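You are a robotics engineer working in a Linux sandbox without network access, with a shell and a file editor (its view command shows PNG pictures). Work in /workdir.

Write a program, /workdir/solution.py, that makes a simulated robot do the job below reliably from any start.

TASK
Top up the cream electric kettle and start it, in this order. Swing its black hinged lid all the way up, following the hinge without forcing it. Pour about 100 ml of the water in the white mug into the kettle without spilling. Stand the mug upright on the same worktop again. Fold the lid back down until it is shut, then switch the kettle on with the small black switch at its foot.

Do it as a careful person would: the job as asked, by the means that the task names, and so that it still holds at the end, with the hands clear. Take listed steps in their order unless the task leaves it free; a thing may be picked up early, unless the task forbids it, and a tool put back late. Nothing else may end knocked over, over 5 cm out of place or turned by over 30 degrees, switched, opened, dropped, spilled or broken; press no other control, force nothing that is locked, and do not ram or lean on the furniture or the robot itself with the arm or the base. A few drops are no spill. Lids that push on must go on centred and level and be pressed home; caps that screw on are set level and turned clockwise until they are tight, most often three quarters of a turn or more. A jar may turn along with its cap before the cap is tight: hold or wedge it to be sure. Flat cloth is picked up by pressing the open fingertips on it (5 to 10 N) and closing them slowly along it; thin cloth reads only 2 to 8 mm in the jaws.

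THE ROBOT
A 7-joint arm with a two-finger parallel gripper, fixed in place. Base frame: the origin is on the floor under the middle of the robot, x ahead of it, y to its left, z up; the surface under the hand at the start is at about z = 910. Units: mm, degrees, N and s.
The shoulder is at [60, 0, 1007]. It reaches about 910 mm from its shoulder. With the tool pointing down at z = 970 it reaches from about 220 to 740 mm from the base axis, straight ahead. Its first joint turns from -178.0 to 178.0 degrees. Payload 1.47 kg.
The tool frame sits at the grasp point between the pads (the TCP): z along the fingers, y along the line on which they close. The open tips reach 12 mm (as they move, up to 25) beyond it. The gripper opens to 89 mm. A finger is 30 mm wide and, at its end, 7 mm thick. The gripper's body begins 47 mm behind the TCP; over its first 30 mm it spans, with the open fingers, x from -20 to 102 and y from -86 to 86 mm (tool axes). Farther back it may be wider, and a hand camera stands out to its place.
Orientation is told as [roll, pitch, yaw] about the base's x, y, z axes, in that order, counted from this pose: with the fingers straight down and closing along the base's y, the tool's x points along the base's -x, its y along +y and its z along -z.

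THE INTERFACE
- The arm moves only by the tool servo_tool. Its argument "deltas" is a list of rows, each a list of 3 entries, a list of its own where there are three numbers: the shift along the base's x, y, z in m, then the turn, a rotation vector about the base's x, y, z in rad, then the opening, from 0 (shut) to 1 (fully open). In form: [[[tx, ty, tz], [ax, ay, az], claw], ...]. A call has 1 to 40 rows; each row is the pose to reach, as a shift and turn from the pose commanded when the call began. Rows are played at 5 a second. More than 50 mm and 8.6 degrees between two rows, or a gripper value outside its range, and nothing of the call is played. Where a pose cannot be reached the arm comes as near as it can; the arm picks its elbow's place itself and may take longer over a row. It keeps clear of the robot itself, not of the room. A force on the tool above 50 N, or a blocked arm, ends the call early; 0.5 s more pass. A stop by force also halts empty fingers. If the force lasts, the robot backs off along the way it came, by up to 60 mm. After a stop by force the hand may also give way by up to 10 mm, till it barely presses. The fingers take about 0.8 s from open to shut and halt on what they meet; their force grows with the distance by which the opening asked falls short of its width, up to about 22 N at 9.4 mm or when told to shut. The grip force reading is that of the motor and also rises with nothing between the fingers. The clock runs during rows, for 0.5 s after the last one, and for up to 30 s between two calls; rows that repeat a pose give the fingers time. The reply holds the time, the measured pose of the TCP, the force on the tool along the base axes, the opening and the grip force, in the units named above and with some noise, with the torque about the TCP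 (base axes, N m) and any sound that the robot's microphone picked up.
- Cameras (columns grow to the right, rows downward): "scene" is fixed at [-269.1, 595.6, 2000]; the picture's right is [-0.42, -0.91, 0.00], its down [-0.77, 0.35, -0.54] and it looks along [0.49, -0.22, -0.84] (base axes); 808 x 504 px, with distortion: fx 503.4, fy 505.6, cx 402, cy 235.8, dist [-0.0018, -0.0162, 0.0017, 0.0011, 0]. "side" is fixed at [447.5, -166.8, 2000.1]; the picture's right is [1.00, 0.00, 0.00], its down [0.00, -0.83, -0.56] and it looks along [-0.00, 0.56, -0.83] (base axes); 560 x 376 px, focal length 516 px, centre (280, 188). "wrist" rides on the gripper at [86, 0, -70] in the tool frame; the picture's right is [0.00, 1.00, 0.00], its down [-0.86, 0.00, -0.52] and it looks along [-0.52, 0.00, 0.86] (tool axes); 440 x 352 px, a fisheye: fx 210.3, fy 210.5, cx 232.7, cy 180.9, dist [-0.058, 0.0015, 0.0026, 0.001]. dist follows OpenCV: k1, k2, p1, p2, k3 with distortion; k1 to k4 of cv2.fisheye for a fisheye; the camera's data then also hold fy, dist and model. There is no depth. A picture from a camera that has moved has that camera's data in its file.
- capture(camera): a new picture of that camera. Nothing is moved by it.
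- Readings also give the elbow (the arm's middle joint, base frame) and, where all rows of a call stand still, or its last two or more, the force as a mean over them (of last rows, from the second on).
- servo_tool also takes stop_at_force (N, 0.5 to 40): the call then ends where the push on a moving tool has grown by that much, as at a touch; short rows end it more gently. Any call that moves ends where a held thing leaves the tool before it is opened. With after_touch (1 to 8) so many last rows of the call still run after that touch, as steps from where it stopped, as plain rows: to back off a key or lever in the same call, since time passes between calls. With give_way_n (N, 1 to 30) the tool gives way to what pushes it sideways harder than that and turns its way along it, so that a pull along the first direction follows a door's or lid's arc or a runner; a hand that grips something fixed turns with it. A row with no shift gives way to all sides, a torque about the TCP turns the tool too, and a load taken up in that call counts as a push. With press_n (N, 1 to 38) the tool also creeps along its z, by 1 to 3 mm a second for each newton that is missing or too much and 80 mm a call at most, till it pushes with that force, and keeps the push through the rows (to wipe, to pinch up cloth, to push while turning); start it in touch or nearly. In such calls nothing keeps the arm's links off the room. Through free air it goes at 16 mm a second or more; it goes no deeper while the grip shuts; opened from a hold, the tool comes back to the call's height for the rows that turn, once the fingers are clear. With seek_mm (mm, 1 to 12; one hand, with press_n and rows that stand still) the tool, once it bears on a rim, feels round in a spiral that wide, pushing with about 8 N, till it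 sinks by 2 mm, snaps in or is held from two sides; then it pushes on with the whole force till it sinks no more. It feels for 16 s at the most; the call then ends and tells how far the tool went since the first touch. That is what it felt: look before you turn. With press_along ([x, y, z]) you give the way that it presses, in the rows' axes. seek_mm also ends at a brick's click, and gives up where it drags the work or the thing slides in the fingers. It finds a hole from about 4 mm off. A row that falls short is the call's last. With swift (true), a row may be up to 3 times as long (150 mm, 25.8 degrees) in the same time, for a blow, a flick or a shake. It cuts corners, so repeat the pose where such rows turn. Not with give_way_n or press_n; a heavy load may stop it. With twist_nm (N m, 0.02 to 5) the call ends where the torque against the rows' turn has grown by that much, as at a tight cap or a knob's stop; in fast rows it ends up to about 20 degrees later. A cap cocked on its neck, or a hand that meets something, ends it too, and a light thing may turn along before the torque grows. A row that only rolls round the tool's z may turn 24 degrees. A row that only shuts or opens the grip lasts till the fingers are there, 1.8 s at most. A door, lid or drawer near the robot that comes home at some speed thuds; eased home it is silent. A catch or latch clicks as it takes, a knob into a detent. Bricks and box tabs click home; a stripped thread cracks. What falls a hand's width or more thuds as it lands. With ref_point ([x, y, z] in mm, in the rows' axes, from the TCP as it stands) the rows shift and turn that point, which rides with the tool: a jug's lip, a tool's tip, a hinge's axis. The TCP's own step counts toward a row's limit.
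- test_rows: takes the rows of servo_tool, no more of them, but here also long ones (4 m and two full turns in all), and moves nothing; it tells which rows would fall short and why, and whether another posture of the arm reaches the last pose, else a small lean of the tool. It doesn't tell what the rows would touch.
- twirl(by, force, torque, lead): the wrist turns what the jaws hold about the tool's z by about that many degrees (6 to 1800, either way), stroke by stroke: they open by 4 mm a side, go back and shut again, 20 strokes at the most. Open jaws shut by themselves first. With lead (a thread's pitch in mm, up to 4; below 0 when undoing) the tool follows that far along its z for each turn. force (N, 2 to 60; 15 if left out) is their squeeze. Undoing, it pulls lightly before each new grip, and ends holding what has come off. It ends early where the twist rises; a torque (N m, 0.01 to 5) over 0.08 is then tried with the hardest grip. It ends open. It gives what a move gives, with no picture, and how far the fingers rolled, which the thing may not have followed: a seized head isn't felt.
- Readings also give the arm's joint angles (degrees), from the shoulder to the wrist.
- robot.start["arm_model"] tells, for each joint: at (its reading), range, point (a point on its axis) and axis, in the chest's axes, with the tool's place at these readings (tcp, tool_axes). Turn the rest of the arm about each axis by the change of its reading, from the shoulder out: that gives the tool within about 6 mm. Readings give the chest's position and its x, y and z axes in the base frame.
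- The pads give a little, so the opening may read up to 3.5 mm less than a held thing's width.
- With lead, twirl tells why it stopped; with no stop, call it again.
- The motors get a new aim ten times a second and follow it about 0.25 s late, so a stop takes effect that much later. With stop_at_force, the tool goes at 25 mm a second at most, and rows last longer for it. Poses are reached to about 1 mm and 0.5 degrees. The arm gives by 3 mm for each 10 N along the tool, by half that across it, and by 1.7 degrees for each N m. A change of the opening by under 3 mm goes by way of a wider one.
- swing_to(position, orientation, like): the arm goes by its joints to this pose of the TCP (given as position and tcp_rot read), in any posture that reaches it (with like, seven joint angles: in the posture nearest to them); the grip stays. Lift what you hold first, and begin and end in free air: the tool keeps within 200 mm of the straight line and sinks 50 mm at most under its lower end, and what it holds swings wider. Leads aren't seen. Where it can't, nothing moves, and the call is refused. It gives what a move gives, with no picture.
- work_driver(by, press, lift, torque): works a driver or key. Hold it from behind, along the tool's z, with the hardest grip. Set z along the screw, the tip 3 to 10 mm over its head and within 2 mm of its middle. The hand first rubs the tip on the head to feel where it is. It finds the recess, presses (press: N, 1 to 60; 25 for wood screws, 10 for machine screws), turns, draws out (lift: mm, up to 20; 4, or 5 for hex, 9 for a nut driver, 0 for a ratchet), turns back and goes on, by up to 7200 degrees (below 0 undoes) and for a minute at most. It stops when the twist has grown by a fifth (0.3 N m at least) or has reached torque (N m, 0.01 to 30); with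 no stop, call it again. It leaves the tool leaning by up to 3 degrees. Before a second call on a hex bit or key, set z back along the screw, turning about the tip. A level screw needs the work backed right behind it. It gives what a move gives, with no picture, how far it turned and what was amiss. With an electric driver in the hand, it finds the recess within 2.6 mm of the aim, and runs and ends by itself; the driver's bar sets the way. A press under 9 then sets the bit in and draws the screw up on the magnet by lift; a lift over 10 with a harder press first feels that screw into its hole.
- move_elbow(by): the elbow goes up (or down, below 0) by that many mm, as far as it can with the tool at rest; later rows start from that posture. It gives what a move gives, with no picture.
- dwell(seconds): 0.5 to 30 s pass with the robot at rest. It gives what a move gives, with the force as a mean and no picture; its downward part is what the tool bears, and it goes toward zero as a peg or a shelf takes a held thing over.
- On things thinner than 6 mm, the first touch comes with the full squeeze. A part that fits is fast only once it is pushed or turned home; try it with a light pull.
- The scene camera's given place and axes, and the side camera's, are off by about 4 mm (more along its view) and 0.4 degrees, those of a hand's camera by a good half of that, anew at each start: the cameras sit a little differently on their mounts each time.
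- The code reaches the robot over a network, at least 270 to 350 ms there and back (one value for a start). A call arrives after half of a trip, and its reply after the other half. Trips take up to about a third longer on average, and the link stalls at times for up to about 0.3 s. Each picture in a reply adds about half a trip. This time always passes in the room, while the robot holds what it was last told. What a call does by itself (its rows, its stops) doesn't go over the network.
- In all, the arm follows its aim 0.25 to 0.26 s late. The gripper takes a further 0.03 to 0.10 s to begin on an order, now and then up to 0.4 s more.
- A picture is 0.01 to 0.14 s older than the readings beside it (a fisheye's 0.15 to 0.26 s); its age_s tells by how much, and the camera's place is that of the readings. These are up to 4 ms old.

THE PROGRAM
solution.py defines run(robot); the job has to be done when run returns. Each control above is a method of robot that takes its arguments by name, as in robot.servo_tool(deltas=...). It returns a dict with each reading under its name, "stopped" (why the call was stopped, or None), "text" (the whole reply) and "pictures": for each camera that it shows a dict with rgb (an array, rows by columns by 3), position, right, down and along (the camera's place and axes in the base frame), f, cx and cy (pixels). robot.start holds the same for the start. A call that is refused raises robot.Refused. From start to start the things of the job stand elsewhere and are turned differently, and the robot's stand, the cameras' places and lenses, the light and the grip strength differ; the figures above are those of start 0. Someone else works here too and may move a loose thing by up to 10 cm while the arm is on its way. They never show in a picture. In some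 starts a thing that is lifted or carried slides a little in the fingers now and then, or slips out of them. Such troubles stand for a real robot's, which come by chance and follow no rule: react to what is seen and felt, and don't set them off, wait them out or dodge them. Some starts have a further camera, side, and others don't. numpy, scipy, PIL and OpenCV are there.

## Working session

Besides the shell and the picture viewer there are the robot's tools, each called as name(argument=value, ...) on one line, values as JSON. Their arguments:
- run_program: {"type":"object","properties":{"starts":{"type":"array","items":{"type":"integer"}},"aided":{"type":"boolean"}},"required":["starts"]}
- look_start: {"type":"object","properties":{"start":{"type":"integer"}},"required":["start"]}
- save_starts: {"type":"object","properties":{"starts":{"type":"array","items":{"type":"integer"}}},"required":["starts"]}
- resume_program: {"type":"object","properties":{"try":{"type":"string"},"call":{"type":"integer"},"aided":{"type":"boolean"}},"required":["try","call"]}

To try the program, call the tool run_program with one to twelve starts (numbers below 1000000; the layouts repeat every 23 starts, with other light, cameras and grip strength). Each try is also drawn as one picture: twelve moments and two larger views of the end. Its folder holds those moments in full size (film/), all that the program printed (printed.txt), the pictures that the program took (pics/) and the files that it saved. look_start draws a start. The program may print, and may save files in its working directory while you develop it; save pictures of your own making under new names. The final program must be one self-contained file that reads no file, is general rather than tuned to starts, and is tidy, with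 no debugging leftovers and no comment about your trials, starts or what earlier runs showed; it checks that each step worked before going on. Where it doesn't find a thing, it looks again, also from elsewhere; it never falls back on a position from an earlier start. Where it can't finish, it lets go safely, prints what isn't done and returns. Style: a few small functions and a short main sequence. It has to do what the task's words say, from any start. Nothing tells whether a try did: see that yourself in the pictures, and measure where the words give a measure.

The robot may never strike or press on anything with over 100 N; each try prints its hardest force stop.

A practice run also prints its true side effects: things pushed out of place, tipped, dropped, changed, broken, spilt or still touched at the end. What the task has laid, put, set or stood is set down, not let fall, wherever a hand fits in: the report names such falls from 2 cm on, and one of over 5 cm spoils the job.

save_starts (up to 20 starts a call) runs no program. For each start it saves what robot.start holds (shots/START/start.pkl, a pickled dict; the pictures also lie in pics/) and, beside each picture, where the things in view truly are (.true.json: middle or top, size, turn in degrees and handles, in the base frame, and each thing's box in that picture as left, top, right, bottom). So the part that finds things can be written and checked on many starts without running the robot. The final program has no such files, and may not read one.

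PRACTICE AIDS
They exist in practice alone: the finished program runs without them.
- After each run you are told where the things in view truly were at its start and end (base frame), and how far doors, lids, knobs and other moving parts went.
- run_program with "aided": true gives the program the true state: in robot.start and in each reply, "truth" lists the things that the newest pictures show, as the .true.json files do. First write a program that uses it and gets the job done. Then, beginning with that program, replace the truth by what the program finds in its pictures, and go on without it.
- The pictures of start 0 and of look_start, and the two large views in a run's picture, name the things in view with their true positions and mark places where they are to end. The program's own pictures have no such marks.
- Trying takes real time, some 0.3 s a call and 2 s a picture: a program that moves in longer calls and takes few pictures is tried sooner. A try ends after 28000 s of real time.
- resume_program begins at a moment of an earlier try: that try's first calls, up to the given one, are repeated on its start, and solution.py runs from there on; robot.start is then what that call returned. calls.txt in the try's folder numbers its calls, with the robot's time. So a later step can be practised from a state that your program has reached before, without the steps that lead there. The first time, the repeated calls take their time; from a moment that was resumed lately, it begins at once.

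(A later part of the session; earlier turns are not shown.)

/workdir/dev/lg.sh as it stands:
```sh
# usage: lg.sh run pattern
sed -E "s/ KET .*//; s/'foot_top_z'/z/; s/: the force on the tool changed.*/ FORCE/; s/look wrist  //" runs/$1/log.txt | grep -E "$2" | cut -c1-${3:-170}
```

run_program(starts=[105,108,109,110,111,112,113,114], aided=true)

```text
start 105: the program ran to its end; ended at 257 s after 112 calls; force stops 0; side effects: none; picture: runs/022_start105/film.png
truly, at the start (base frame, mm): kettle lid middle [534.0, 569.0, 1125.0], turned to -0.0 degrees (shut 0.0, open 82.0); white mug middle [342.0, 347.0, 957.0], turned 153.0 degrees; kettle middle [554.0, 549.0, 1024.0], turned -45.0 degrees; right wash counter worktop top [396.0, 577.0, 910.0], turned -45.0 degrees; kettle switch middle [503.0, 464.0, 948.0], turned to 0.0 degrees (shut 0.0, open 14.0); teaspoon middle [445.0, 262.0, 917.0], turned 45.0 degrees
truly, at the end (base frame, mm): kettle lid middle [536.0, 570.0, 1125.0], turned to -0.0 degrees (shut 0.0, open 82.0); white mug middle [367.0, 477.0, 957.0], turned 30.0 degrees; kettle middle [555.0, 550.0, 1024.0], turned -44.0 degrees; right wash counter worktop top [396.0, 577.0, 910.0], turned -45.0 degrees; kettle switch middle [505.0, 465.0, 939.0], turned to 14.0 degrees (shut 0.0, open 14.0); teaspoon middle [445.0, 262.0, 917.0], turned 45.0 degrees; kettle base middle [532.0, 572.0, 921.0], turned -45.0 degrees; striped dish cloth middle [172.0, 566.0, 911.0]
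truly, parts that move: kettle lid turns from 0 (shut) to 82 (open) degrees: -0 at the start, -0 to 82 on the way, -0 at the end; kettle switch turns from 0 (shut) to 14 (open) degrees: 0 at the start, 0 to 14 on the way, 14 at the end; top wash counter drawer slides from 0 (shut) to 475 (open) mm: 0 at the start, 0 to 0 on the way, 0 at the end; second wash counter drawer slides from 0 (shut) to 475 (open) mm: 0 at the start, 0 to 0 on the way, 0 at the end
Poured about 101 ml.

start 108: the program ran to its end; ended at 252 s after 112 calls; force stops 0; side effects: none; picture: runs/022_start108/film.png
truly, at the start (base frame, mm): kettle lid middle [464.0, 499.0, 1125.0], turned to -0.0 degrees (shut 0.0, open 82.0); white mug middle [225.0, 302.0, 957.0], turned -85.0 degrees; kettle middle [483.0, 479.0, 1024.0], turned -45.0 degrees; right wash counter worktop top [325.0, 506.0, 910.0], turned -45.0 degrees; kettle switch middle [432.0, 393.0, 948.0], turned to 0.0 degrees (shut 0.0, open 14.0); teaspoon middle [375.0, 191.0, 917.0], turned 45.0 degrees
truly, at the end (base frame, mm): kettle lid middle [465.0, 498.0, 1125.0], turned to -0.0 degrees (shut 0.0, open 82.0); white mug middle [303.0, 397.0, 957.0], turned 22.0 degrees; kettle middle [484.0, 478.0, 1024.0], turned -45.0 degrees; right wash counter worktop top [325.0, 506.0, 910.0], turned -45.0 degrees; kettle switch middle [434.0, 393.0, 939.0], turned to 14.0 degrees (shut 0.0, open 14.0); teaspoon middle [375.0, 191.0, 917.0], turned 45.0 degrees; kettle base middle [461.0, 501.0, 921.0], turned -45.0 degrees; striped dish cloth middle [101.0, 495.0, 911.0]
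truly, parts that move: kettle lid turns from 0 (shut) to 82 (open) degrees: -0 at the start, -0 to 82 on the way, -0 at the end; kettle switch turns from 0 (shut) to 14 (open) degrees: 0 at the start, 0 to 14 on the way, 14 at the end; top wash counter drawer slides from 0 (shut) to 475 (open) mm: 0 at the start, 0 to 0 on the way, 0 at the end; second wash counter drawer slides from 0 (shut) to 475 (open) mm: 0 at the start, 0 to 0 on the way, 0 at the end
Poured about 104 ml.

start 109: the program ran to its end; ended at 219 s after 96 calls; force stops 0; side effects: none; picture: runs/022_start109/film.png
truly, at the start (base frame, mm): kettle lid middle [499.0, 534.0, 1125.0], turned to -0.0 degrees (shut 0.0, open 82.0); white mug middle [283.0, 306.0, 957.0], turned 76.0 degrees; kettle middle [518.0, 514.0, 1024.0], turned -45.0 degrees; right wash counter worktop top [361.0, 541.0, 910.0], turned -45.0 degrees; kettle switch middle [467.0, 429.0, 948.0], turned to 0.0 degrees (shut 0.0, open 14.0)
truly, at the end (base frame, mm): kettle lid middle [500.0, 534.0, 1125.0], turned to -0.0 degrees (shut 0.0, open 82.0); white mug middle [337.0, 441.0, 957.0], turned 27.0 degrees; kettle middle [520.0, 513.0, 1024.0], turned -45.0 degrees; right wash counter worktop top [361.0, 541.0, 910.0], turned -45.0 degrees; kettle switch middle [469.0, 428.0, 948.0], turned to 0.0 degrees (shut 0.0, open 14.0); teaspoon middle [410.0, 226.0, 917.0], turned 45.0 degrees; kettle base middle [496.0, 536.0, 921.0], turned -45.0 degrees; striped dish cloth middle [137.0, 530.0, 911.0]; teapot lid middle [335.0, 754.0, 1039.0], turned -45.0 degrees
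truly, parts that move: kettle lid turns from 0 (shut) to 82 (open) degrees: -0 at the start, -0 to 82 on the way, -0 at the end; kettle switch turns from 0 (shut) to 14 (open) degrees: 0 at the start, 0 to 0 on the way, 0 at the end
Poured about 105 ml.
Not done: switch the kettle on (a pose is out of reach).

start 110: the program ran to its end; ended at 254 s after 109 calls; force stops 0; side effects: none; picture: runs/022_start110/film.png
truly, at the start (base frame, mm): kettle lid middle [605.0, 499.0, 1125.0], turned to -0.0 degrees (shut 0.0, open 82.0); white mug middle [498.0, 307.0, 957.0], turned -160.0 degrees; kettle middle [625.0, 478.0, 1024.0], turned -45.0 degrees; right wash counter worktop top [467.0, 506.0, 910.0], turned -45.0 degrees; kettle switch middle [573.0, 393.0, 948.0], turned to 0.0 degrees (shut 0.0, open 14.0)
truly, at the end (base frame, mm): kettle lid middle [605.0, 499.0, 1125.0], turned to -0.0 degrees (shut 0.0, open 82.0); white mug middle [444.0, 403.0, 957.0], turned 24.0 degrees; kettle middle [624.0, 478.0, 1024.0], turned -45.0 degrees; right wash counter worktop top [467.0, 506.0, 910.0], turned -45.0 degrees; kettle switch middle [574.0, 394.0, 939.0], turned to 14.0 degrees (shut 0.0, open 14.0); teaspoon middle [516.0, 191.0, 917.0], turned 45.0 degrees; kettle base middle [602.0, 501.0, 921.0], turned -45.0 degrees; striped dish cloth middle [243.0, 495.0, 911.0]
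truly, parts that move: kettle lid turns from 0 (shut) to 82 (open) degrees: -0 at the start, -0 to 82 on the way, -0 at the end; kettle switch turns from 0 (shut) to 14 (open) degrees: 0 at the start, 0 to 14 on the way, 14 at the end; top wash counter drawer slides from 0 (shut) to 475 (open) mm: 0 at the start, 0 to 0 on the way, 0 at the end; second wash counter drawer slides from 0 (shut) to 475 (open) mm: 0 at the start, 0 to 0 on the way, 0 at the end
Poured about 112 ml.

start 111: the program ran to its end; ended at 255 s after 114 calls; force stops 0; side effects: none; picture: runs/022_start111/film.png
truly, at the start (base frame, mm): kettle lid middle [534.0, 499.0, 1125.0], turned to -0.0 degrees (shut 0.0, open 82.0); white mug middle [311.0, 372.0, 957.0], turned -150.0 degrees; kettle middle [554.0, 479.0, 1024.0], turned -45.0 degrees; right wash counter worktop top [396.0, 506.0, 910.0], turned -45.0 degrees; kettle switch middle [503.0, 393.0, 948.0], turned to 0.0 degrees (shut 0.0, open 14.0)
truly, at the end (base frame, mm): kettle lid middle [535.0, 499.0, 1125.0], turned to -0.0 degrees (shut 0.0, open 82.0); white mug middle [375.0, 404.0, 957.0], turned 29.0 degrees; kettle middle [554.0, 479.0, 1024.0], turned -45.0 degrees; right wash counter worktop top [396.0, 506.0, 910.0], turned -45.0 degrees; kettle switch middle [504.0, 394.0, 939.0], turned to 14.0 degrees (shut 0.0, open 14.0); teaspoon middle [445.0, 191.0, 917.0], turned 45.0 degrees; kettle base middle [532.0, 501.0, 921.0], turned -45.0 degrees; striped dish cloth middle [172.0, 495.0, 911.0]
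truly, parts that move: kettle lid turns from 0 (shut) to 82 (open) degrees: -0 at the start, -0 to 82 on the way, -0 at the end; kettle switch turns from 0 (shut) to 14 (open) degrees: 0 at the start, 0 to 14 on the way, 14 at the end; top wash counter drawer slides from 0 (shut) to 475 (open) mm: 0 at the start, 0 to 0 on the way, 0 at the end
Poured about 89 ml.

start 112: the program ran to its end; ended at 256 s after 111 calls; force stops 0; side effects: none; picture: runs/022_start112/film.png
truly, at the start (base frame, mm): kettle lid middle [570.0, 463.0, 1125.0], turned to -0.0 degrees (shut 0.0, open 82.0); white mug middle [409.0, 375.0, 957.0], turned -112.0 degrees; kettle middle [589.0, 443.0, 1024.0], turned -45.0 degrees; right wash counter worktop top [432.0, 471.0, 910.0], turned -45.0 degrees; kettle switch middle [538.0, 358.0, 948.0], turned to 0.0 degrees (shut 0.0, open 14.0)
truly, at the end (base frame, mm): kettle lid middle [571.0, 463.0, 1125.0], turned to -0.0 degrees (shut 0.0, open 82.0); white mug middle [408.0, 370.0, 957.0], turned 24.0 degrees; kettle middle [590.0, 443.0, 1024.0], turned -45.0 degrees; right wash counter worktop top [432.0, 471.0, 910.0], turned -45.0 degrees; kettle switch middle [540.0, 359.0, 939.0], turned to 14.0 degrees (shut 0.0, open 14.0); teaspoon middle [481.0, 156.0, 917.0], turned 45.0 degrees; kettle base middle [567.0, 466.0, 921.0], turned -45.0 degrees; striped dish cloth middle [207.0, 460.0, 911.0]
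truly, parts that move: kettle lid turns from 0 (shut) to 82 (open) degrees: -0 at the start, -0 to 82 on the way, -0 at the end; kettle switch turns from 0 (shut) to 14 (open) degrees: 0 at the start, 0 to 14 on the way, 14 at the end; top wash counter drawer slides from 0 (shut) to 475 (open) mm: 0 at the start, 0 to 0 on the way, 0 at the end; second wash counter drawer slides from 0 (shut) to 475 (open) mm: 0 at the start, 0 to 0 on the way, 0 at the end
Poured about 104 ml.

start 113: the program ran to its end; ended at 247 s after 108 calls; force stops 0; side effects: none; picture: runs/022_start113/film.png
truly, at the start (base frame, mm): kettle lid middle [534.0, 499.0, 1125.0], turned to -0.0 degrees (shut 0.0, open 82.0); white mug middle [334.0, 380.0, 957.0], turned 94.0 degrees; kettle middle [554.0, 479.0, 1024.0], turned -45.0 degrees; right wash counter worktop top [396.0, 506.0, 910.0], turned -45.0 degrees; kettle switch middle [503.0, 393.0, 948.0], turned to 0.0 degrees (shut 0.0, open 14.0)
truly, at the end (base frame, mm): kettle lid middle [535.0, 498.0, 1125.0], turned to -0.0 degrees (shut 0.0, open 82.0); white mug middle [376.0, 401.0, 957.0], turned 28.0 degrees; kettle middle [555.0, 478.0, 1024.0], turned -44.0 degrees; right wash counter worktop top [396.0, 506.0, 910.0], turned -45.0 degrees; kettle switch middle [506.0, 393.0, 939.0], turned to 14.0 degrees (shut 0.0, open 14.0); teaspoon middle [445.0, 191.0, 917.0], turned 45.0 degrees; kettle base middle [532.0, 501.0, 921.0], turned -45.0 degrees; striped dish cloth middle [172.0, 495.0, 911.0]
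truly, parts that move: kettle lid turns from 0 (shut) to 82 (open) degrees: -0 at the start, -0 to 82 on the way, -0 at the end; kettle switch turns from 0 (shut) to 14 (open) degrees: 0 at the start, 0 to 14 on the way, 14 at the end; top wash counter drawer slides from 0 (shut) to 475 (open) mm: 0 at the start, 0 to 0 on the way, 0 at the end; second wash counter drawer slides from 0 (shut) to 475 (open) mm: 0 at the start, 0 to 0 on the way, 0 at the end
Poured about 96 ml.

start 114: the program ran to its end; ended at 248 s after 107 calls; force stops 0; side effects: none; picture: runs/022_start114/film.png
truly, at the start (base frame, mm): kettle lid middle [499.0, 463.0, 1125.0], turned to -0.0 degrees (shut 0.0, open 82.0); white mug middle [340.0, 280.0, 957.0], turned -17.0 degrees; kettle middle [518.0, 443.0, 1024.0], turned -45.0 degrees; right wash counter worktop top [361.0, 471.0, 910.0], turned -45.0 degrees; kettle switch middle [467.0, 358.0, 948.0], turned to 0.0 degrees (shut 0.0, open 14.0)
truly, at the end (base frame, mm): kettle lid middle [499.0, 463.0, 1125.0], turned to -0.0 degrees (shut 0.0, open 82.0); white mug middle [338.0, 367.0, 957.0], turned 27.0 degrees; kettle middle [519.0, 443.0, 1024.0], turned -44.0 degrees; right wash counter worktop top [361.0, 471.0, 910.0], turned -45.0 degrees; kettle switch middle [469.0, 358.0, 939.0], turned to 14.0 degrees (shut 0.0, open 14.0); teaspoon middle [410.0, 156.0, 917.0], turned 45.0 degrees; kettle base middle [496.0, 466.0, 921.0], turned -45.0 degrees; striped dish cloth middle [137.0, 460.0, 911.0]
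truly, parts that move: kettle lid turns from 0 (shut) to 82 (open) degrees: -0 at the start, -0 to 82 on the way, -0 at the end; kettle switch turns from 0 (shut) to 14 (open) degrees: 0 at the start, 0 to 14 on the way, 14 at the end; top wash counter drawer slides from 0 (shut) to 475 (open) mm: 0 at the start, 0 to 0 on the way, 0 at the end; second wash counter drawer slides from 0 (shut) to 475 (open) mm: 0 at the start, 0 to 0 on the way, 0 at the end
Poured about 94 ml.
```

```bash
cd /workdir && ls && ls runs | tail -20 && sh dev/lg.sh 022_start109 "^#(8[0-9]|9[0-9])" 260; cat runs/022_start109/printed.txt | tail -20
```

```text
dev
mk.sh
pics
runs
shots
solution.py
src
start0
018_start104
018_start105
018_start106
018_start107
019_start100
019_start101
019_start102
019_start103
019_start104
019_start105
020_start100
021_start100
022_start105
022_start108
022_start109
022_start110
022_start111
022_start112
022_start113
022_start114
#80 swing_lid/carry_knob 189.4 e [-0.4 -0.9 -0.2] q 66 18 -45 98 114 70 -36 F 1.4 -0.1 0.2 T -0.02 0.01 0.0 w 44.7  
#81 carry_knob/grip 190.8 e [-0.5 -0.9 -0.6] q 66 18 -45 98 114 70 -36 F -0.07 0.23 -0.65 T 0.0 -0.06 0.01 w 27.0  
#82 carry_knob/grip 192.9 e [-0.5 0.1 -2.0] q 66 18 -45 98 114 70 -35 F -0.8 -0.18 -0.94 T -0.11 -0.23 0.09 w 23.3  
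#83 carry_knob/follow_hinge 195.2 e [0.3 -0.6 0.3] q 71 16 -46 95 103 62 -38 F -0.6 -0.8 -8.8 T -0.11 -0.05 0.04 w 23.3  
#84 carry_knob/follow_hinge 198.2 e [-0.4 -1.2 1.7] q 79 15 -50 93 91 54 -39 F 1.9 -0.1 -1.7 T -0.09 -0.05 0.0 w 23.3  
#85 carry_knob/follow_hinge 200.4 e [-1.1 -0.8 2.4] q 85 14 -51 92 78 46 -38 F -1.5 -1.6 2.6 T -0.09 -0.05 -0.04 w 23.3  
#86 carry_knob/follow_hinge 202.6 e [-1.3 -1.0 2.3] q 91 14 -52 93 64 38 -35 F -0.2 1.3 -0.6 T -0.01 0.0 -0.05 w 23.3  
#87 carry_knob/follow_hinge 204.8 e [-1.3 -1.2 2.7] q 100 16 -58 94 50 33 -31 F 0.7 1.8 0.4 T 0.04 -0.05 -0.03 w 23.3  
#88 carry_knob/follow_hinge 207.0 e [-0.8 -1.6 5.9] q 107 19 -63 95 37 29 -27 F 0.8 2.4 5.3 T 0.16 0.11 0.01 w 23.3  |heard: click 
#89 follow_hinge/settle 208.2 e [-1.3 -2.9 11.8] q 107 19 -63 95 37 29 -27 F -4.4 -3.1 12.1 T 0.06 0.12 -0.04 w 23.3  
#90 carry_knob/grip 210.7 e [-0.6 -1.5 5.9] q 107 19 -63 95 36 29 -27 F -0.22 -0.21 -0.18 T 0.0 -0.02 0.03 w 44.8  
#91 swing_lid/carry_knob 212.5 e [-0.8 1.3 -6.0] q 115 14 -69 99 29 28 -23 F 0.4 0.1 0.1 T -0.02 -0.04 -0.01 w 44.8  
#92 swing_lid/look_from 214.2 e [-0.8 1.6 -5.8] q 159 14 -115 103 32 35 -24 F -0.6 -0.3 -0.5 T 0.05 0.03 -0.01 w 44.8  
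#93  MUG [321.0 432.8 910.0] 27.0 in tool [-265.7 -58.1 102.4] {'tilt': 0, z: [910.0, 1005.0]}
#94 switch_on/find_kettle 216.7 e [23.3 25.3 -14.4] q 175 40 -143 112 37 60 -20 F -0.6 0.4 -0.2 T 0.0 -0.03 -0.01 w 88.9  |out of reach, approached as far as the arm can: row 5 (row 5: the arm would meet the robot's body; short by 34.0 mm and 2.0 degrees) 
#95 let_go/grip 217.9 e [0.3 0.1 -0.3] q 175 40 -143 112 37 60 -20 F -0.2 -0.03 -0.24 T 0.01 -0.03 -0.01 w 88.9  
#96 let_go 218.9 e [42.2 45.3 -64.3] q 175 40 -144 111 37 60 -20 F -0.2 -0.9 -0.6 T 0.0 0.01 -0.05 w 88.9  |out of reach, approached as far as the arm can: row 1 (row 1: the arm would meet the robot's body; short by 9.0 mm and 0.0 degrees) 
Poured about 105 ml.
Not done: switch the kettle on (a pose is out of reach).
```

```bash
cd /workdir && cat src/b_arm.py src/c_job.py
```

```text
# ---------------------------------------------------------------- the arm

class Arm:
    """The robot, moved by poses. `aim` is the pose last commanded, `pose` the one last read."""

    def __init__(self, robot):
        self.robot = robot
        self.opening = 1.0
        self.camera_error = np.zeros(3)
        self.hold = np.eye(4)       # the tool's pose in the frame of the held mug
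        self.worktop = WORKTOP      # the height from which that mug was taken
        self.way_back = []          # the poses by which it returns there, last one first
        self.note(robot.start)

    def note(self, reply, aim=None):
        self.reply = reply
        self.pose = shift(*reply["position"]) @ turn("xyz", reply["tcp_rot"]) @ turn("y", 180)
        self.width = reply["gripper_width"]
        self.arrived = aim is not None and not reply["stopped"] and np.abs(aim - self.pose).max() < 10
        self.aim = aim if self.arrived else self.pose

    def rows(self, poses, **options):
        deltas = [[((pose - self.aim)[:3, 3] / 1000).tolist(), rotation_between(self.aim, pose).tolist(),
                   self.opening] for pose in poses]
        self.note(self.robot.servo_tool(deltas=deltas, **options), poses[-1])

    def move(self, *poses, opening=None, step=40, swivel=8.2, **options):
        """Go through the poses, at most step mm and swivel degrees a row; say whether the arm got there."""
        self.opening = self.opening if opening is None else opening
        path = [pose for pair in zip((self.aim, *poses), poses) for pose in between(*pair, step, swivel)]
        path.append(path[-1])
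        for first in range(0, len(path), 40):
            self.rows(path[first:first + 40], **options)
            if not self.arrived:
                break
        return self.arrived

    def go(self, *poses, **options):
        if not self.move(*poses, **options):
            raise Trouble(self.reply["stopped"] or "a pose is out of reach")

    def settle(self):
        """Make up what the tool still lacks of its aim."""
        aim = self.aim
        lack = (aim - self.pose)[:3, 3]
        if np.linalg.norm(lack) > 1:
            self.move(shift(*lack) @ aim)
            self.aim = aim

    def grip(self, opening):
        self.move(self.aim, opening=opening)

    def load(self, seconds):
        """The weight that the tool bears."""
        self.note(self.robot.dwell(seconds=seconds), self.aim)
        return -self.reply["mean force"][2]

    def heard(self, sound):
        return sound in self.reply["text"]

    def look(self, camera="wrist"):
        shot = self.robot.capture(camera=camera)["pictures"][camera]
        return View(shot, self.camera_error * (camera == "wrist"))

    def look_from(self, *poses, **options):
        self.go(*poses, **options)
        return self.look()

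    def lift_elbow(self):
        self.note(self.robot.move_elbow(by=300), self.aim)

    def swing(self, pose):
        """Go to a pose in free air, ending with the elbow up and the wrist unwound."""
        angles = Rotation.from_matrix((pose @ turn("y", 180))[:3, :3]).as_euler("xyz", degrees=True)
        posture = [bearing(pose[:3, 3]), -37, 0, 116, 0, 60, 0]
        try:
            reply = self.robot.swing_to(position=pose[:3, 3].tolist(), orientation=angles.tolist(), like=posture)
            self.note(reply, pose)
        except self.robot.Refused:
            wound = self.reply["joint angles"][6]
            self.go(self.aim @ turn("z", -wound / 2), self.aim @ turn("z", -wound))
            self.lift_elbow()
            self.go(pose)
            self.lift_elbow()


def rotation_between(first, last):
    return Rotation.from_matrix(last[:3, :3] @ first[:3, :3].T).as_rotvec()


def between(first, last, step, swivel):
    """Evenly spaced poses after first, up to last."""
    way, twist = (last - first)[:3, 3], rotation_between(first, last)
    count = int(max(np.linalg.norm(way) / step, np.degrees(np.linalg.norm(twist)) / swivel)) + 1
    for k in np.arange(1, count + 1) / count:
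        pose = shift(*way * k) @ first
        pose[:3, :3] = Rotation.from_rotvec(twist * k).as_matrix() @ first[:3, :3]
        yield pose


def raised(pose, height):
    return shift(z=height) @ pose


def backed(pose, distance):
    return pose @ shift(z=-distance)


# ---------------------------------------------------------------- the kettle

def overview(kettle, aside=0):
    """The pose from which the hand's camera sees the kettle and the worktop before it."""
    return frame(kettle) @ shift(aside, -260, 370) @ hand(90, 48)


def search_kettle(arm, views):
    """Where the kettle roughly stands; if the views do not show it, look round with the hand."""
    for heading in (45, 0, -45, 90, None):
        place, score = spot_kettle(views)
        if score > 0.3:
            return place
        if heading is not None:
            arm.swing(shift(*SHOULDER, WORKTOP + 420) @ turn("z", heading) @ shift(400) @ hand(0, 48))
            views = [arm.look(), arm.look("scene")]
    raise Trouble("the kettle is not in sight")


def find_kettle(arm, guess):
    """Go to the overview and measure the kettle's place from there."""
    for _ in range(3):
        arm.go(overview(guess), opening=1)
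        arm.lift_elbow()
        view = arm.look()
        kettle, score = fit_kettle([view], guess, SHUT)
        if score > 0.11:
            return kettle
        guess = search_kettle(arm, [view, arm.look("scene")])
    raise Trouble("the kettle cannot be measured")


def recheck_kettle(view, kettle, lid):
    """The kettle's place as measured in a close view; None if it is not where it was."""
    place, score = fit_kettle([view], kettle, lid)
    return place if score > 0.08 and gap(place, kettle) < 8 else None


def get_ready(arm):
    """Bring the arm before the kettle, and check the hand's camera against the fingers."""
    views = [View(shot) for shot in arm.robot.start["pictures"].values()]
    arm.go(raised(arm.aim, max(WORKTOP + 400 - arm.aim[2, 3], 0)), opening=1)
    guess = search_kettle(arm, views)
    arm.swing(overview(guess))
    arm.load(0.5)
    error, score = camera_error(arm.look(), arm.pose, arm.width)
    if score > 0.2:
        arm.camera_error = error
    return guess


def knob_grip(kettle, angle):
    return frame(kettle) @ hinged(angle) @ shift(*KNOB) @ hand(100, 40) @ shift(9.5, 0, -13.5)


def follow_hinge(arm, kettle, angle, goal):
    """Carry the gripped knob to just beyond goal, yielding to its sideways pull; give the angle reached."""
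    marks = np.linspace(angle, goal + 2 * np.sign(goal - angle), 7)
    pull = (arm.pose - arm.aim)[:3, 3]
    for first, last in zip(marks, marks[1:]):
        jaws = arm.pose[:3, 1]
        kettle = kettle + np.r_[jaws * (jaws @ pull), 0]
        if not arm.move(*[knob_grip(kettle, a) for a in np.linspace(first, last, 6)], stop_at_force=12):
            break
        pull = GIVE * np.array(arm.reply["wrist_force"])
    arm.settle()
    return min(np.arange(SHUT, OPEN + 1), key=lambda a: np.abs(knob_grip(kettle, a) - arm.pose).max())


def carry_knob(arm, kettle, angle, goal):
    """Grip the knob, swing the lid and let go; give the angle reached."""
    grip = knob_grip(kettle, angle)
    arm.go(backed(grip, 25), step=20)
    if arm.move(grip, step=4, stop_at_force=5):
        arm.settle()
        arm.grip(0.3)
        arm.grip(0.2)
        if abs(arm.width - KNOB_WIDTH) < 3:
            angle = follow_hinge(arm, kettle, angle, goal)
        arm.grip(0.5)
    arm.go(backed(arm.aim, 30), step=10)
    return angle


def swing_lid(arm, kettle, angle, goal):
    """Take the lid by its knob round the hinge, from about angle to goal; give the kettle's place."""
    kettle = find_kettle(arm, kettle)
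    for _ in range(6):
        view = arm.look_from(backed(knob_grip(kettle, angle), 100), opening=0.5, step=30)
        seen = recheck_kettle(view, kettle, angle)
        if seen is None:
            kettle = find_kettle(arm, kettle)
            continue
        kettle, expected, angle = seen, angle, lid_angle(view, seen)
        if abs(angle - goal) < 3:
            return kettle
        if abs(angle - expected) < 4:
            angle = carry_knob(arm, kettle, expected, goal)
    raise Trouble("the lid does not follow")


def switch_glow(view, kettle):
    """The brightest spot on the paddle, whose lamp lights when the kettle is on."""
    radius, heading, height = PADDLE
    spots = moved(frame(kettle) @ turn("z", heading), grid(radius + np.arange(-11, 3), range(-5, 6), height - 4))
    return view.read(spots, view.rgb[..., 2]).max()


def press_paddle(arm, touch):
    """Push down from the pose that just touches the paddle, till it clicks or resists; say if it clicked."""
    arm.go(raised(touch, 15), step=20)
    arm.go(raised(touch, 2), step=4)
    arm.settle()
    for depth in (6, 8, 10, 12):
        gave = arm.move(raised(touch, -depth), step=1.2, stop_at_force=6)
        clicked = arm.heard("click")
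        if clicked or not gave:
            break
    arm.go(raised(touch, 25), step=10)
    return clicked


def switch_on(arm, kettle):
    radius, heading, height = PADDLE
    touch = turn("z", heading) @ shift(radius, 0, height) @ hand(180, 48) @ shift(15, 0, -23)
    for _ in range(4):
        kettle = find_kettle(arm, kettle)
        watch = raised(backed(frame(kettle) @ touch, 120), 40)
        before = arm.look_from(watch, opening=0)
        seen = recheck_kettle(before, kettle, SHUT)
        if seen is not None:
            clicked = press_paddle(arm, frame(seen) @ touch)
            after = arm.look_from(watch, step=25)
            if switch_glow(after, seen) > switch_glow(before, seen) + 30 or clicked:
                return arm.go(overview(seen))
    raise Trouble("the switch does not stay on")


# ---------------------------------------------------------------- the mug

def find_mug(arm, kettle):
    """Spot the mug, then measure it from three sides; give its place and the level of its water."""
    for aside in (0, 130, -130, 0):
        guess, score = spot_mug(arm.look_from(overview(kettle, aside), opening=1), kettle)
        if score > 0.55:
            toward = shift(*guess[:3]) @ turn("z", bearing(guess))
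            views = [arm.look_from(toward @ shift(*at) @ hand(0, dip))
                     for at, dip in (((-70, 110, 180), 72), ((-70, -110, 180), 72), ((-50, 0, 170), 65))]
            fill, score = fit_mug(views, guess)
            yaw, margin = handle_yaw(views, fill[:3])
            if score > 0.42 and margin > 0.1:
                return np.r_[fill[:3], yaw], fill[3]
    raise Trouble("no upright mug is in sight")


def holds_mug(arm):
    return abs(arm.width - MUG_WIDTH) < 5


def carry(arm, *poses, step=14, swivel=3):
    """Move the mug, if it is still held, through these poses; say whether it is held at their end."""
    if holds_mug(arm):
        arm.go(*[pose @ arm.hold for pose in poses], step=step, swivel=swivel)
    return holds_mug(arm)


def check_hold(arm):
    """See how the mug has slid in the side grip, and allow for it from now on; give the view."""
    view = arm.look()
    expected = arm.pose @ np.linalg.inv(arm.hold)
    offset = mug_offset(view, expected)
    if offset is not None:
        arm.hold = np.linalg.inv(shift(*offset) @ expected) @ arm.pose
    return view


def take_mug(arm, stance, grip):
    """Shut the jaws on the standing mug and lift it a little; say whether it came along."""
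    arm.hold, arm.worktop, arm.way_back = grip, stance[2, 3], []
    if arm.move(stance @ grip, step=5, stop_at_force=5):
        arm.settle()
        arm.grip(0)
    return carry(arm, raised(stance, 18), step=5)


def stand_mug(arm):
    """Carry the mug along its way back, lower it till the worktop takes it, and let go."""
    while arm.way_back and carry(arm, arm.way_back[-1]):
        arm.way_back.pop()
        check_hold(arm)
    for _ in range(3):
        height = (arm.pose @ np.linalg.inv(arm.hold))[2, 3] - arm.worktop
        if holds_mug(arm) and height > 4:
            arm.move(raised(arm.aim, -height - 6), step=1.3, stop_at_force=4)
    arm.grip(1)


def top_grip(kettle, mug, goal):
    """The grip from above that misses the handle, keeps off the kettle and winds the wrist least,
    and the angle by which the hand turns the mug to the goal."""
    corners = np.array([[0, 86, 0], [0, -86, 0], [105, 15, 0], [105, -15, 0]])

    def winding(place, offset):
        return wrap(place[3] + offset - bearing(place))

    def cost(offset):
        room = min(gap(corner, kettle) for at in (mug, goal) for corner in placed(corners, at + [0, 0, 0, offset]))
        return abs(winding(mug, offset)) + abs(winding(goal, offset)) + 20 * max(95 - room, 0)

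    offset = min([*range(-40, 41, 5), *range(140, 221, 5)], key=cost)
    angle = winding(goal, offset) - winding(mug, offset) + bearing(goal) - bearing(mug)
    return shift(z=73) @ hand(offset, 90), angle


def shift_mug(arm, kettle, mug, level, goal):
    """Take the mug from above and stand it at the goal. What came of it is left to the next look."""
    grip, angle = top_grip(kettle, mug, goal)
    over = frame(mug) @ grip
    view = arm.look_from(raised(arm.aim, 100), raised(over, 215), raised(over, 55))
    fill, score = fit_mug([view], np.r_[mug[:3], level])
    if score > 0.27 and gap(fill, mug) < 8:
        if take_mug(arm, frame(mug), grip):
            carry(arm, *[frame([*goal[:2], mug[2] + 18, mug[3] + k * angle]) for k in (0, 0.5, 1)], swivel=6)
        stand_mug(arm)
    arm.go(raised(arm.aim, 200), step=25)


def ready_mug(arm, kettle):
    """Get the mug to stand where, and as, the hand can take it from the side."""
    goal = np.r_[moved(frame(kettle), READY[:3]), kettle[3] + READY[3]]
    for _ in range(6):
        mug, level = find_mug(arm, kettle)
        if gap(mug, goal) < 20 and abs(wrap(mug[3] - goal[3])) < 15:
            return mug, level
        shift_mug(arm, kettle, mug, level, goal)
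    raise Trouble("the mug cannot be set ready")


def tilted(kettle, tilt):
    """The mug's pose with its lip over the kettle's opening, clear of the rim and the raised lid."""
    *lip, heading = [np.interp(tilt, POUR_PATH[:, 0], column) for column in POUR_PATH.T[1:]]
    return (frame(kettle) @ shift(*lip) @ turn("z", heading) @ turn("y", tilt)
            @ shift(-37, 0, -MUG_HEIGHT) @ turn("z", 65))


def tilt_leaving(volume):
    """The tilt at which the mug holds no more than that many ml."""
    tilts = np.arange(88, 20, -0.5)
    x = np.arange(0.5, 2 * MUG_BORE)
    depths = np.maximum(MUG_HEIGHT - MUG_FLOOR - np.tan(np.radians(tilts))[:, None] * x, 0)
    return np.interp(volume, depths @ (2 * np.sqrt(x * (2 * MUG_BORE - x))) / 1000, tilts)


def pour(arm, kettle, level, amount):
    """Tip the mug briskly, since a trickle would run down its wall; give the ml that went out, by weight."""
    volume = np.pi * MUG_BORE ** 2 * (level - MUG_FLOOR) / 1000
    poised = min(48, tilt_leaving(volume) - 5)
    carry(arm, tilted(kettle, 30), tilted(kettle, poised), swivel=2.5)
    check_hold(arm)
    if not carry(arm, tilted(kettle, poised)):
        return 0
    full, left = arm.load(15), volume - amount
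    for _ in range(2):
        peak = min(tilt_leaving(left) + 7, 88)      # a brief tip falls short of what a lasting one would pour
        down = [*np.arange(peak, poised, -8.2), poised]
        carry(arm, *[tilted(kettle, tilt) for tilt in down[-2::-1] + [peak] * 3 + down], step=40, swivel=8.5)
        arm.load(1)
        poured = (full - arm.load(15)) / 0.00981
        if poured > amount - SHORTFALL:
            break
        left -= amount - poured
    return poured


def pour_from(arm, kettle, stance, level, amount):
    """Take the mug from the side, pour, and stand it again; give the ml poured."""
    poured = 0
    if take_mug(arm, stance, SIDE_GRIP):
        arm.way_back = [raised(stance, 30)]
        if carry(arm, raised(stance, 200)) and recheck_kettle(check_hold(arm), kettle, OPEN) is not None:
            arm.way_back += [raised(stance, 200), tilted(kettle, 30)]
            poured = pour(arm, kettle, level, amount)
    stand_mug(arm)
    return poured


def top_up(arm, kettle):
    """Pour AMOUNT from the mug into the open kettle and leave the mug standing; give the kettle's place."""
    poured = 0
    for _ in range(4):
        mug, level = ready_mug(arm, kettle)
        stance = frame([*mug[:3], kettle[3] + 50])
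        over, behind = stance @ shift(-20, 0, 230), backed(stance @ SIDE_GRIP, 80)
        offset = mug_offset(arm.look_from(over @ hand(150, 90), raised(behind, 50), behind), stance)
        if offset is not None and np.linalg.norm(offset) < 8:
            poured += pour_from(arm, kettle, stance, level, AMOUNT - poured)
            offset = mug_offset(arm.look_from(backed(arm.aim, 80), step=12), stance)
        arm.go(raised(arm.aim, 50), over @ hand(150, 90), over @ hand(40, 90))
        if poured > AMOUNT - SHORTFALL:
            print(f"Poured about {poured:.0f} ml.")
            if offset is None:
                find_mug(arm, kettle)
            return kettle
        kettle = find_kettle(arm, kettle)
    raise Trouble(f"only {poured:.0f} ml went in")


def let_go(arm):
    """Stand the mug or free the lid's knob, whichever is held, and back away."""
    with contextlib.suppress(Trouble, arm.robot.Refused):
        if holds_mug(arm):
            stand_mug(arm)
        arm.grip(max(arm.opening, 0.5))
        arm.move(backed(arm.aim, 90), step=10, stop_at_force=10)


def run(robot):
    arm = Arm(robot)
    to_do = ["open the lid", "pour the water and stand the mug", "shut the lid", "switch the kettle on"]
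    try:
        kettle = swing_lid(arm, get_ready(arm), SHUT, OPEN)
        to_do.pop(0)
        kettle = top_up(arm, kettle)
        to_do.pop(0)
        kettle = swing_lid(arm, kettle, OPEN, SHUT)
        to_do.pop(0)
        switch_on(arm, kettle)
    except (Trouble, robot.Refused) as trouble:
        print(f"Not done: {'; '.join(to_do)} ({trouble}).")
        let_go(arm)
```

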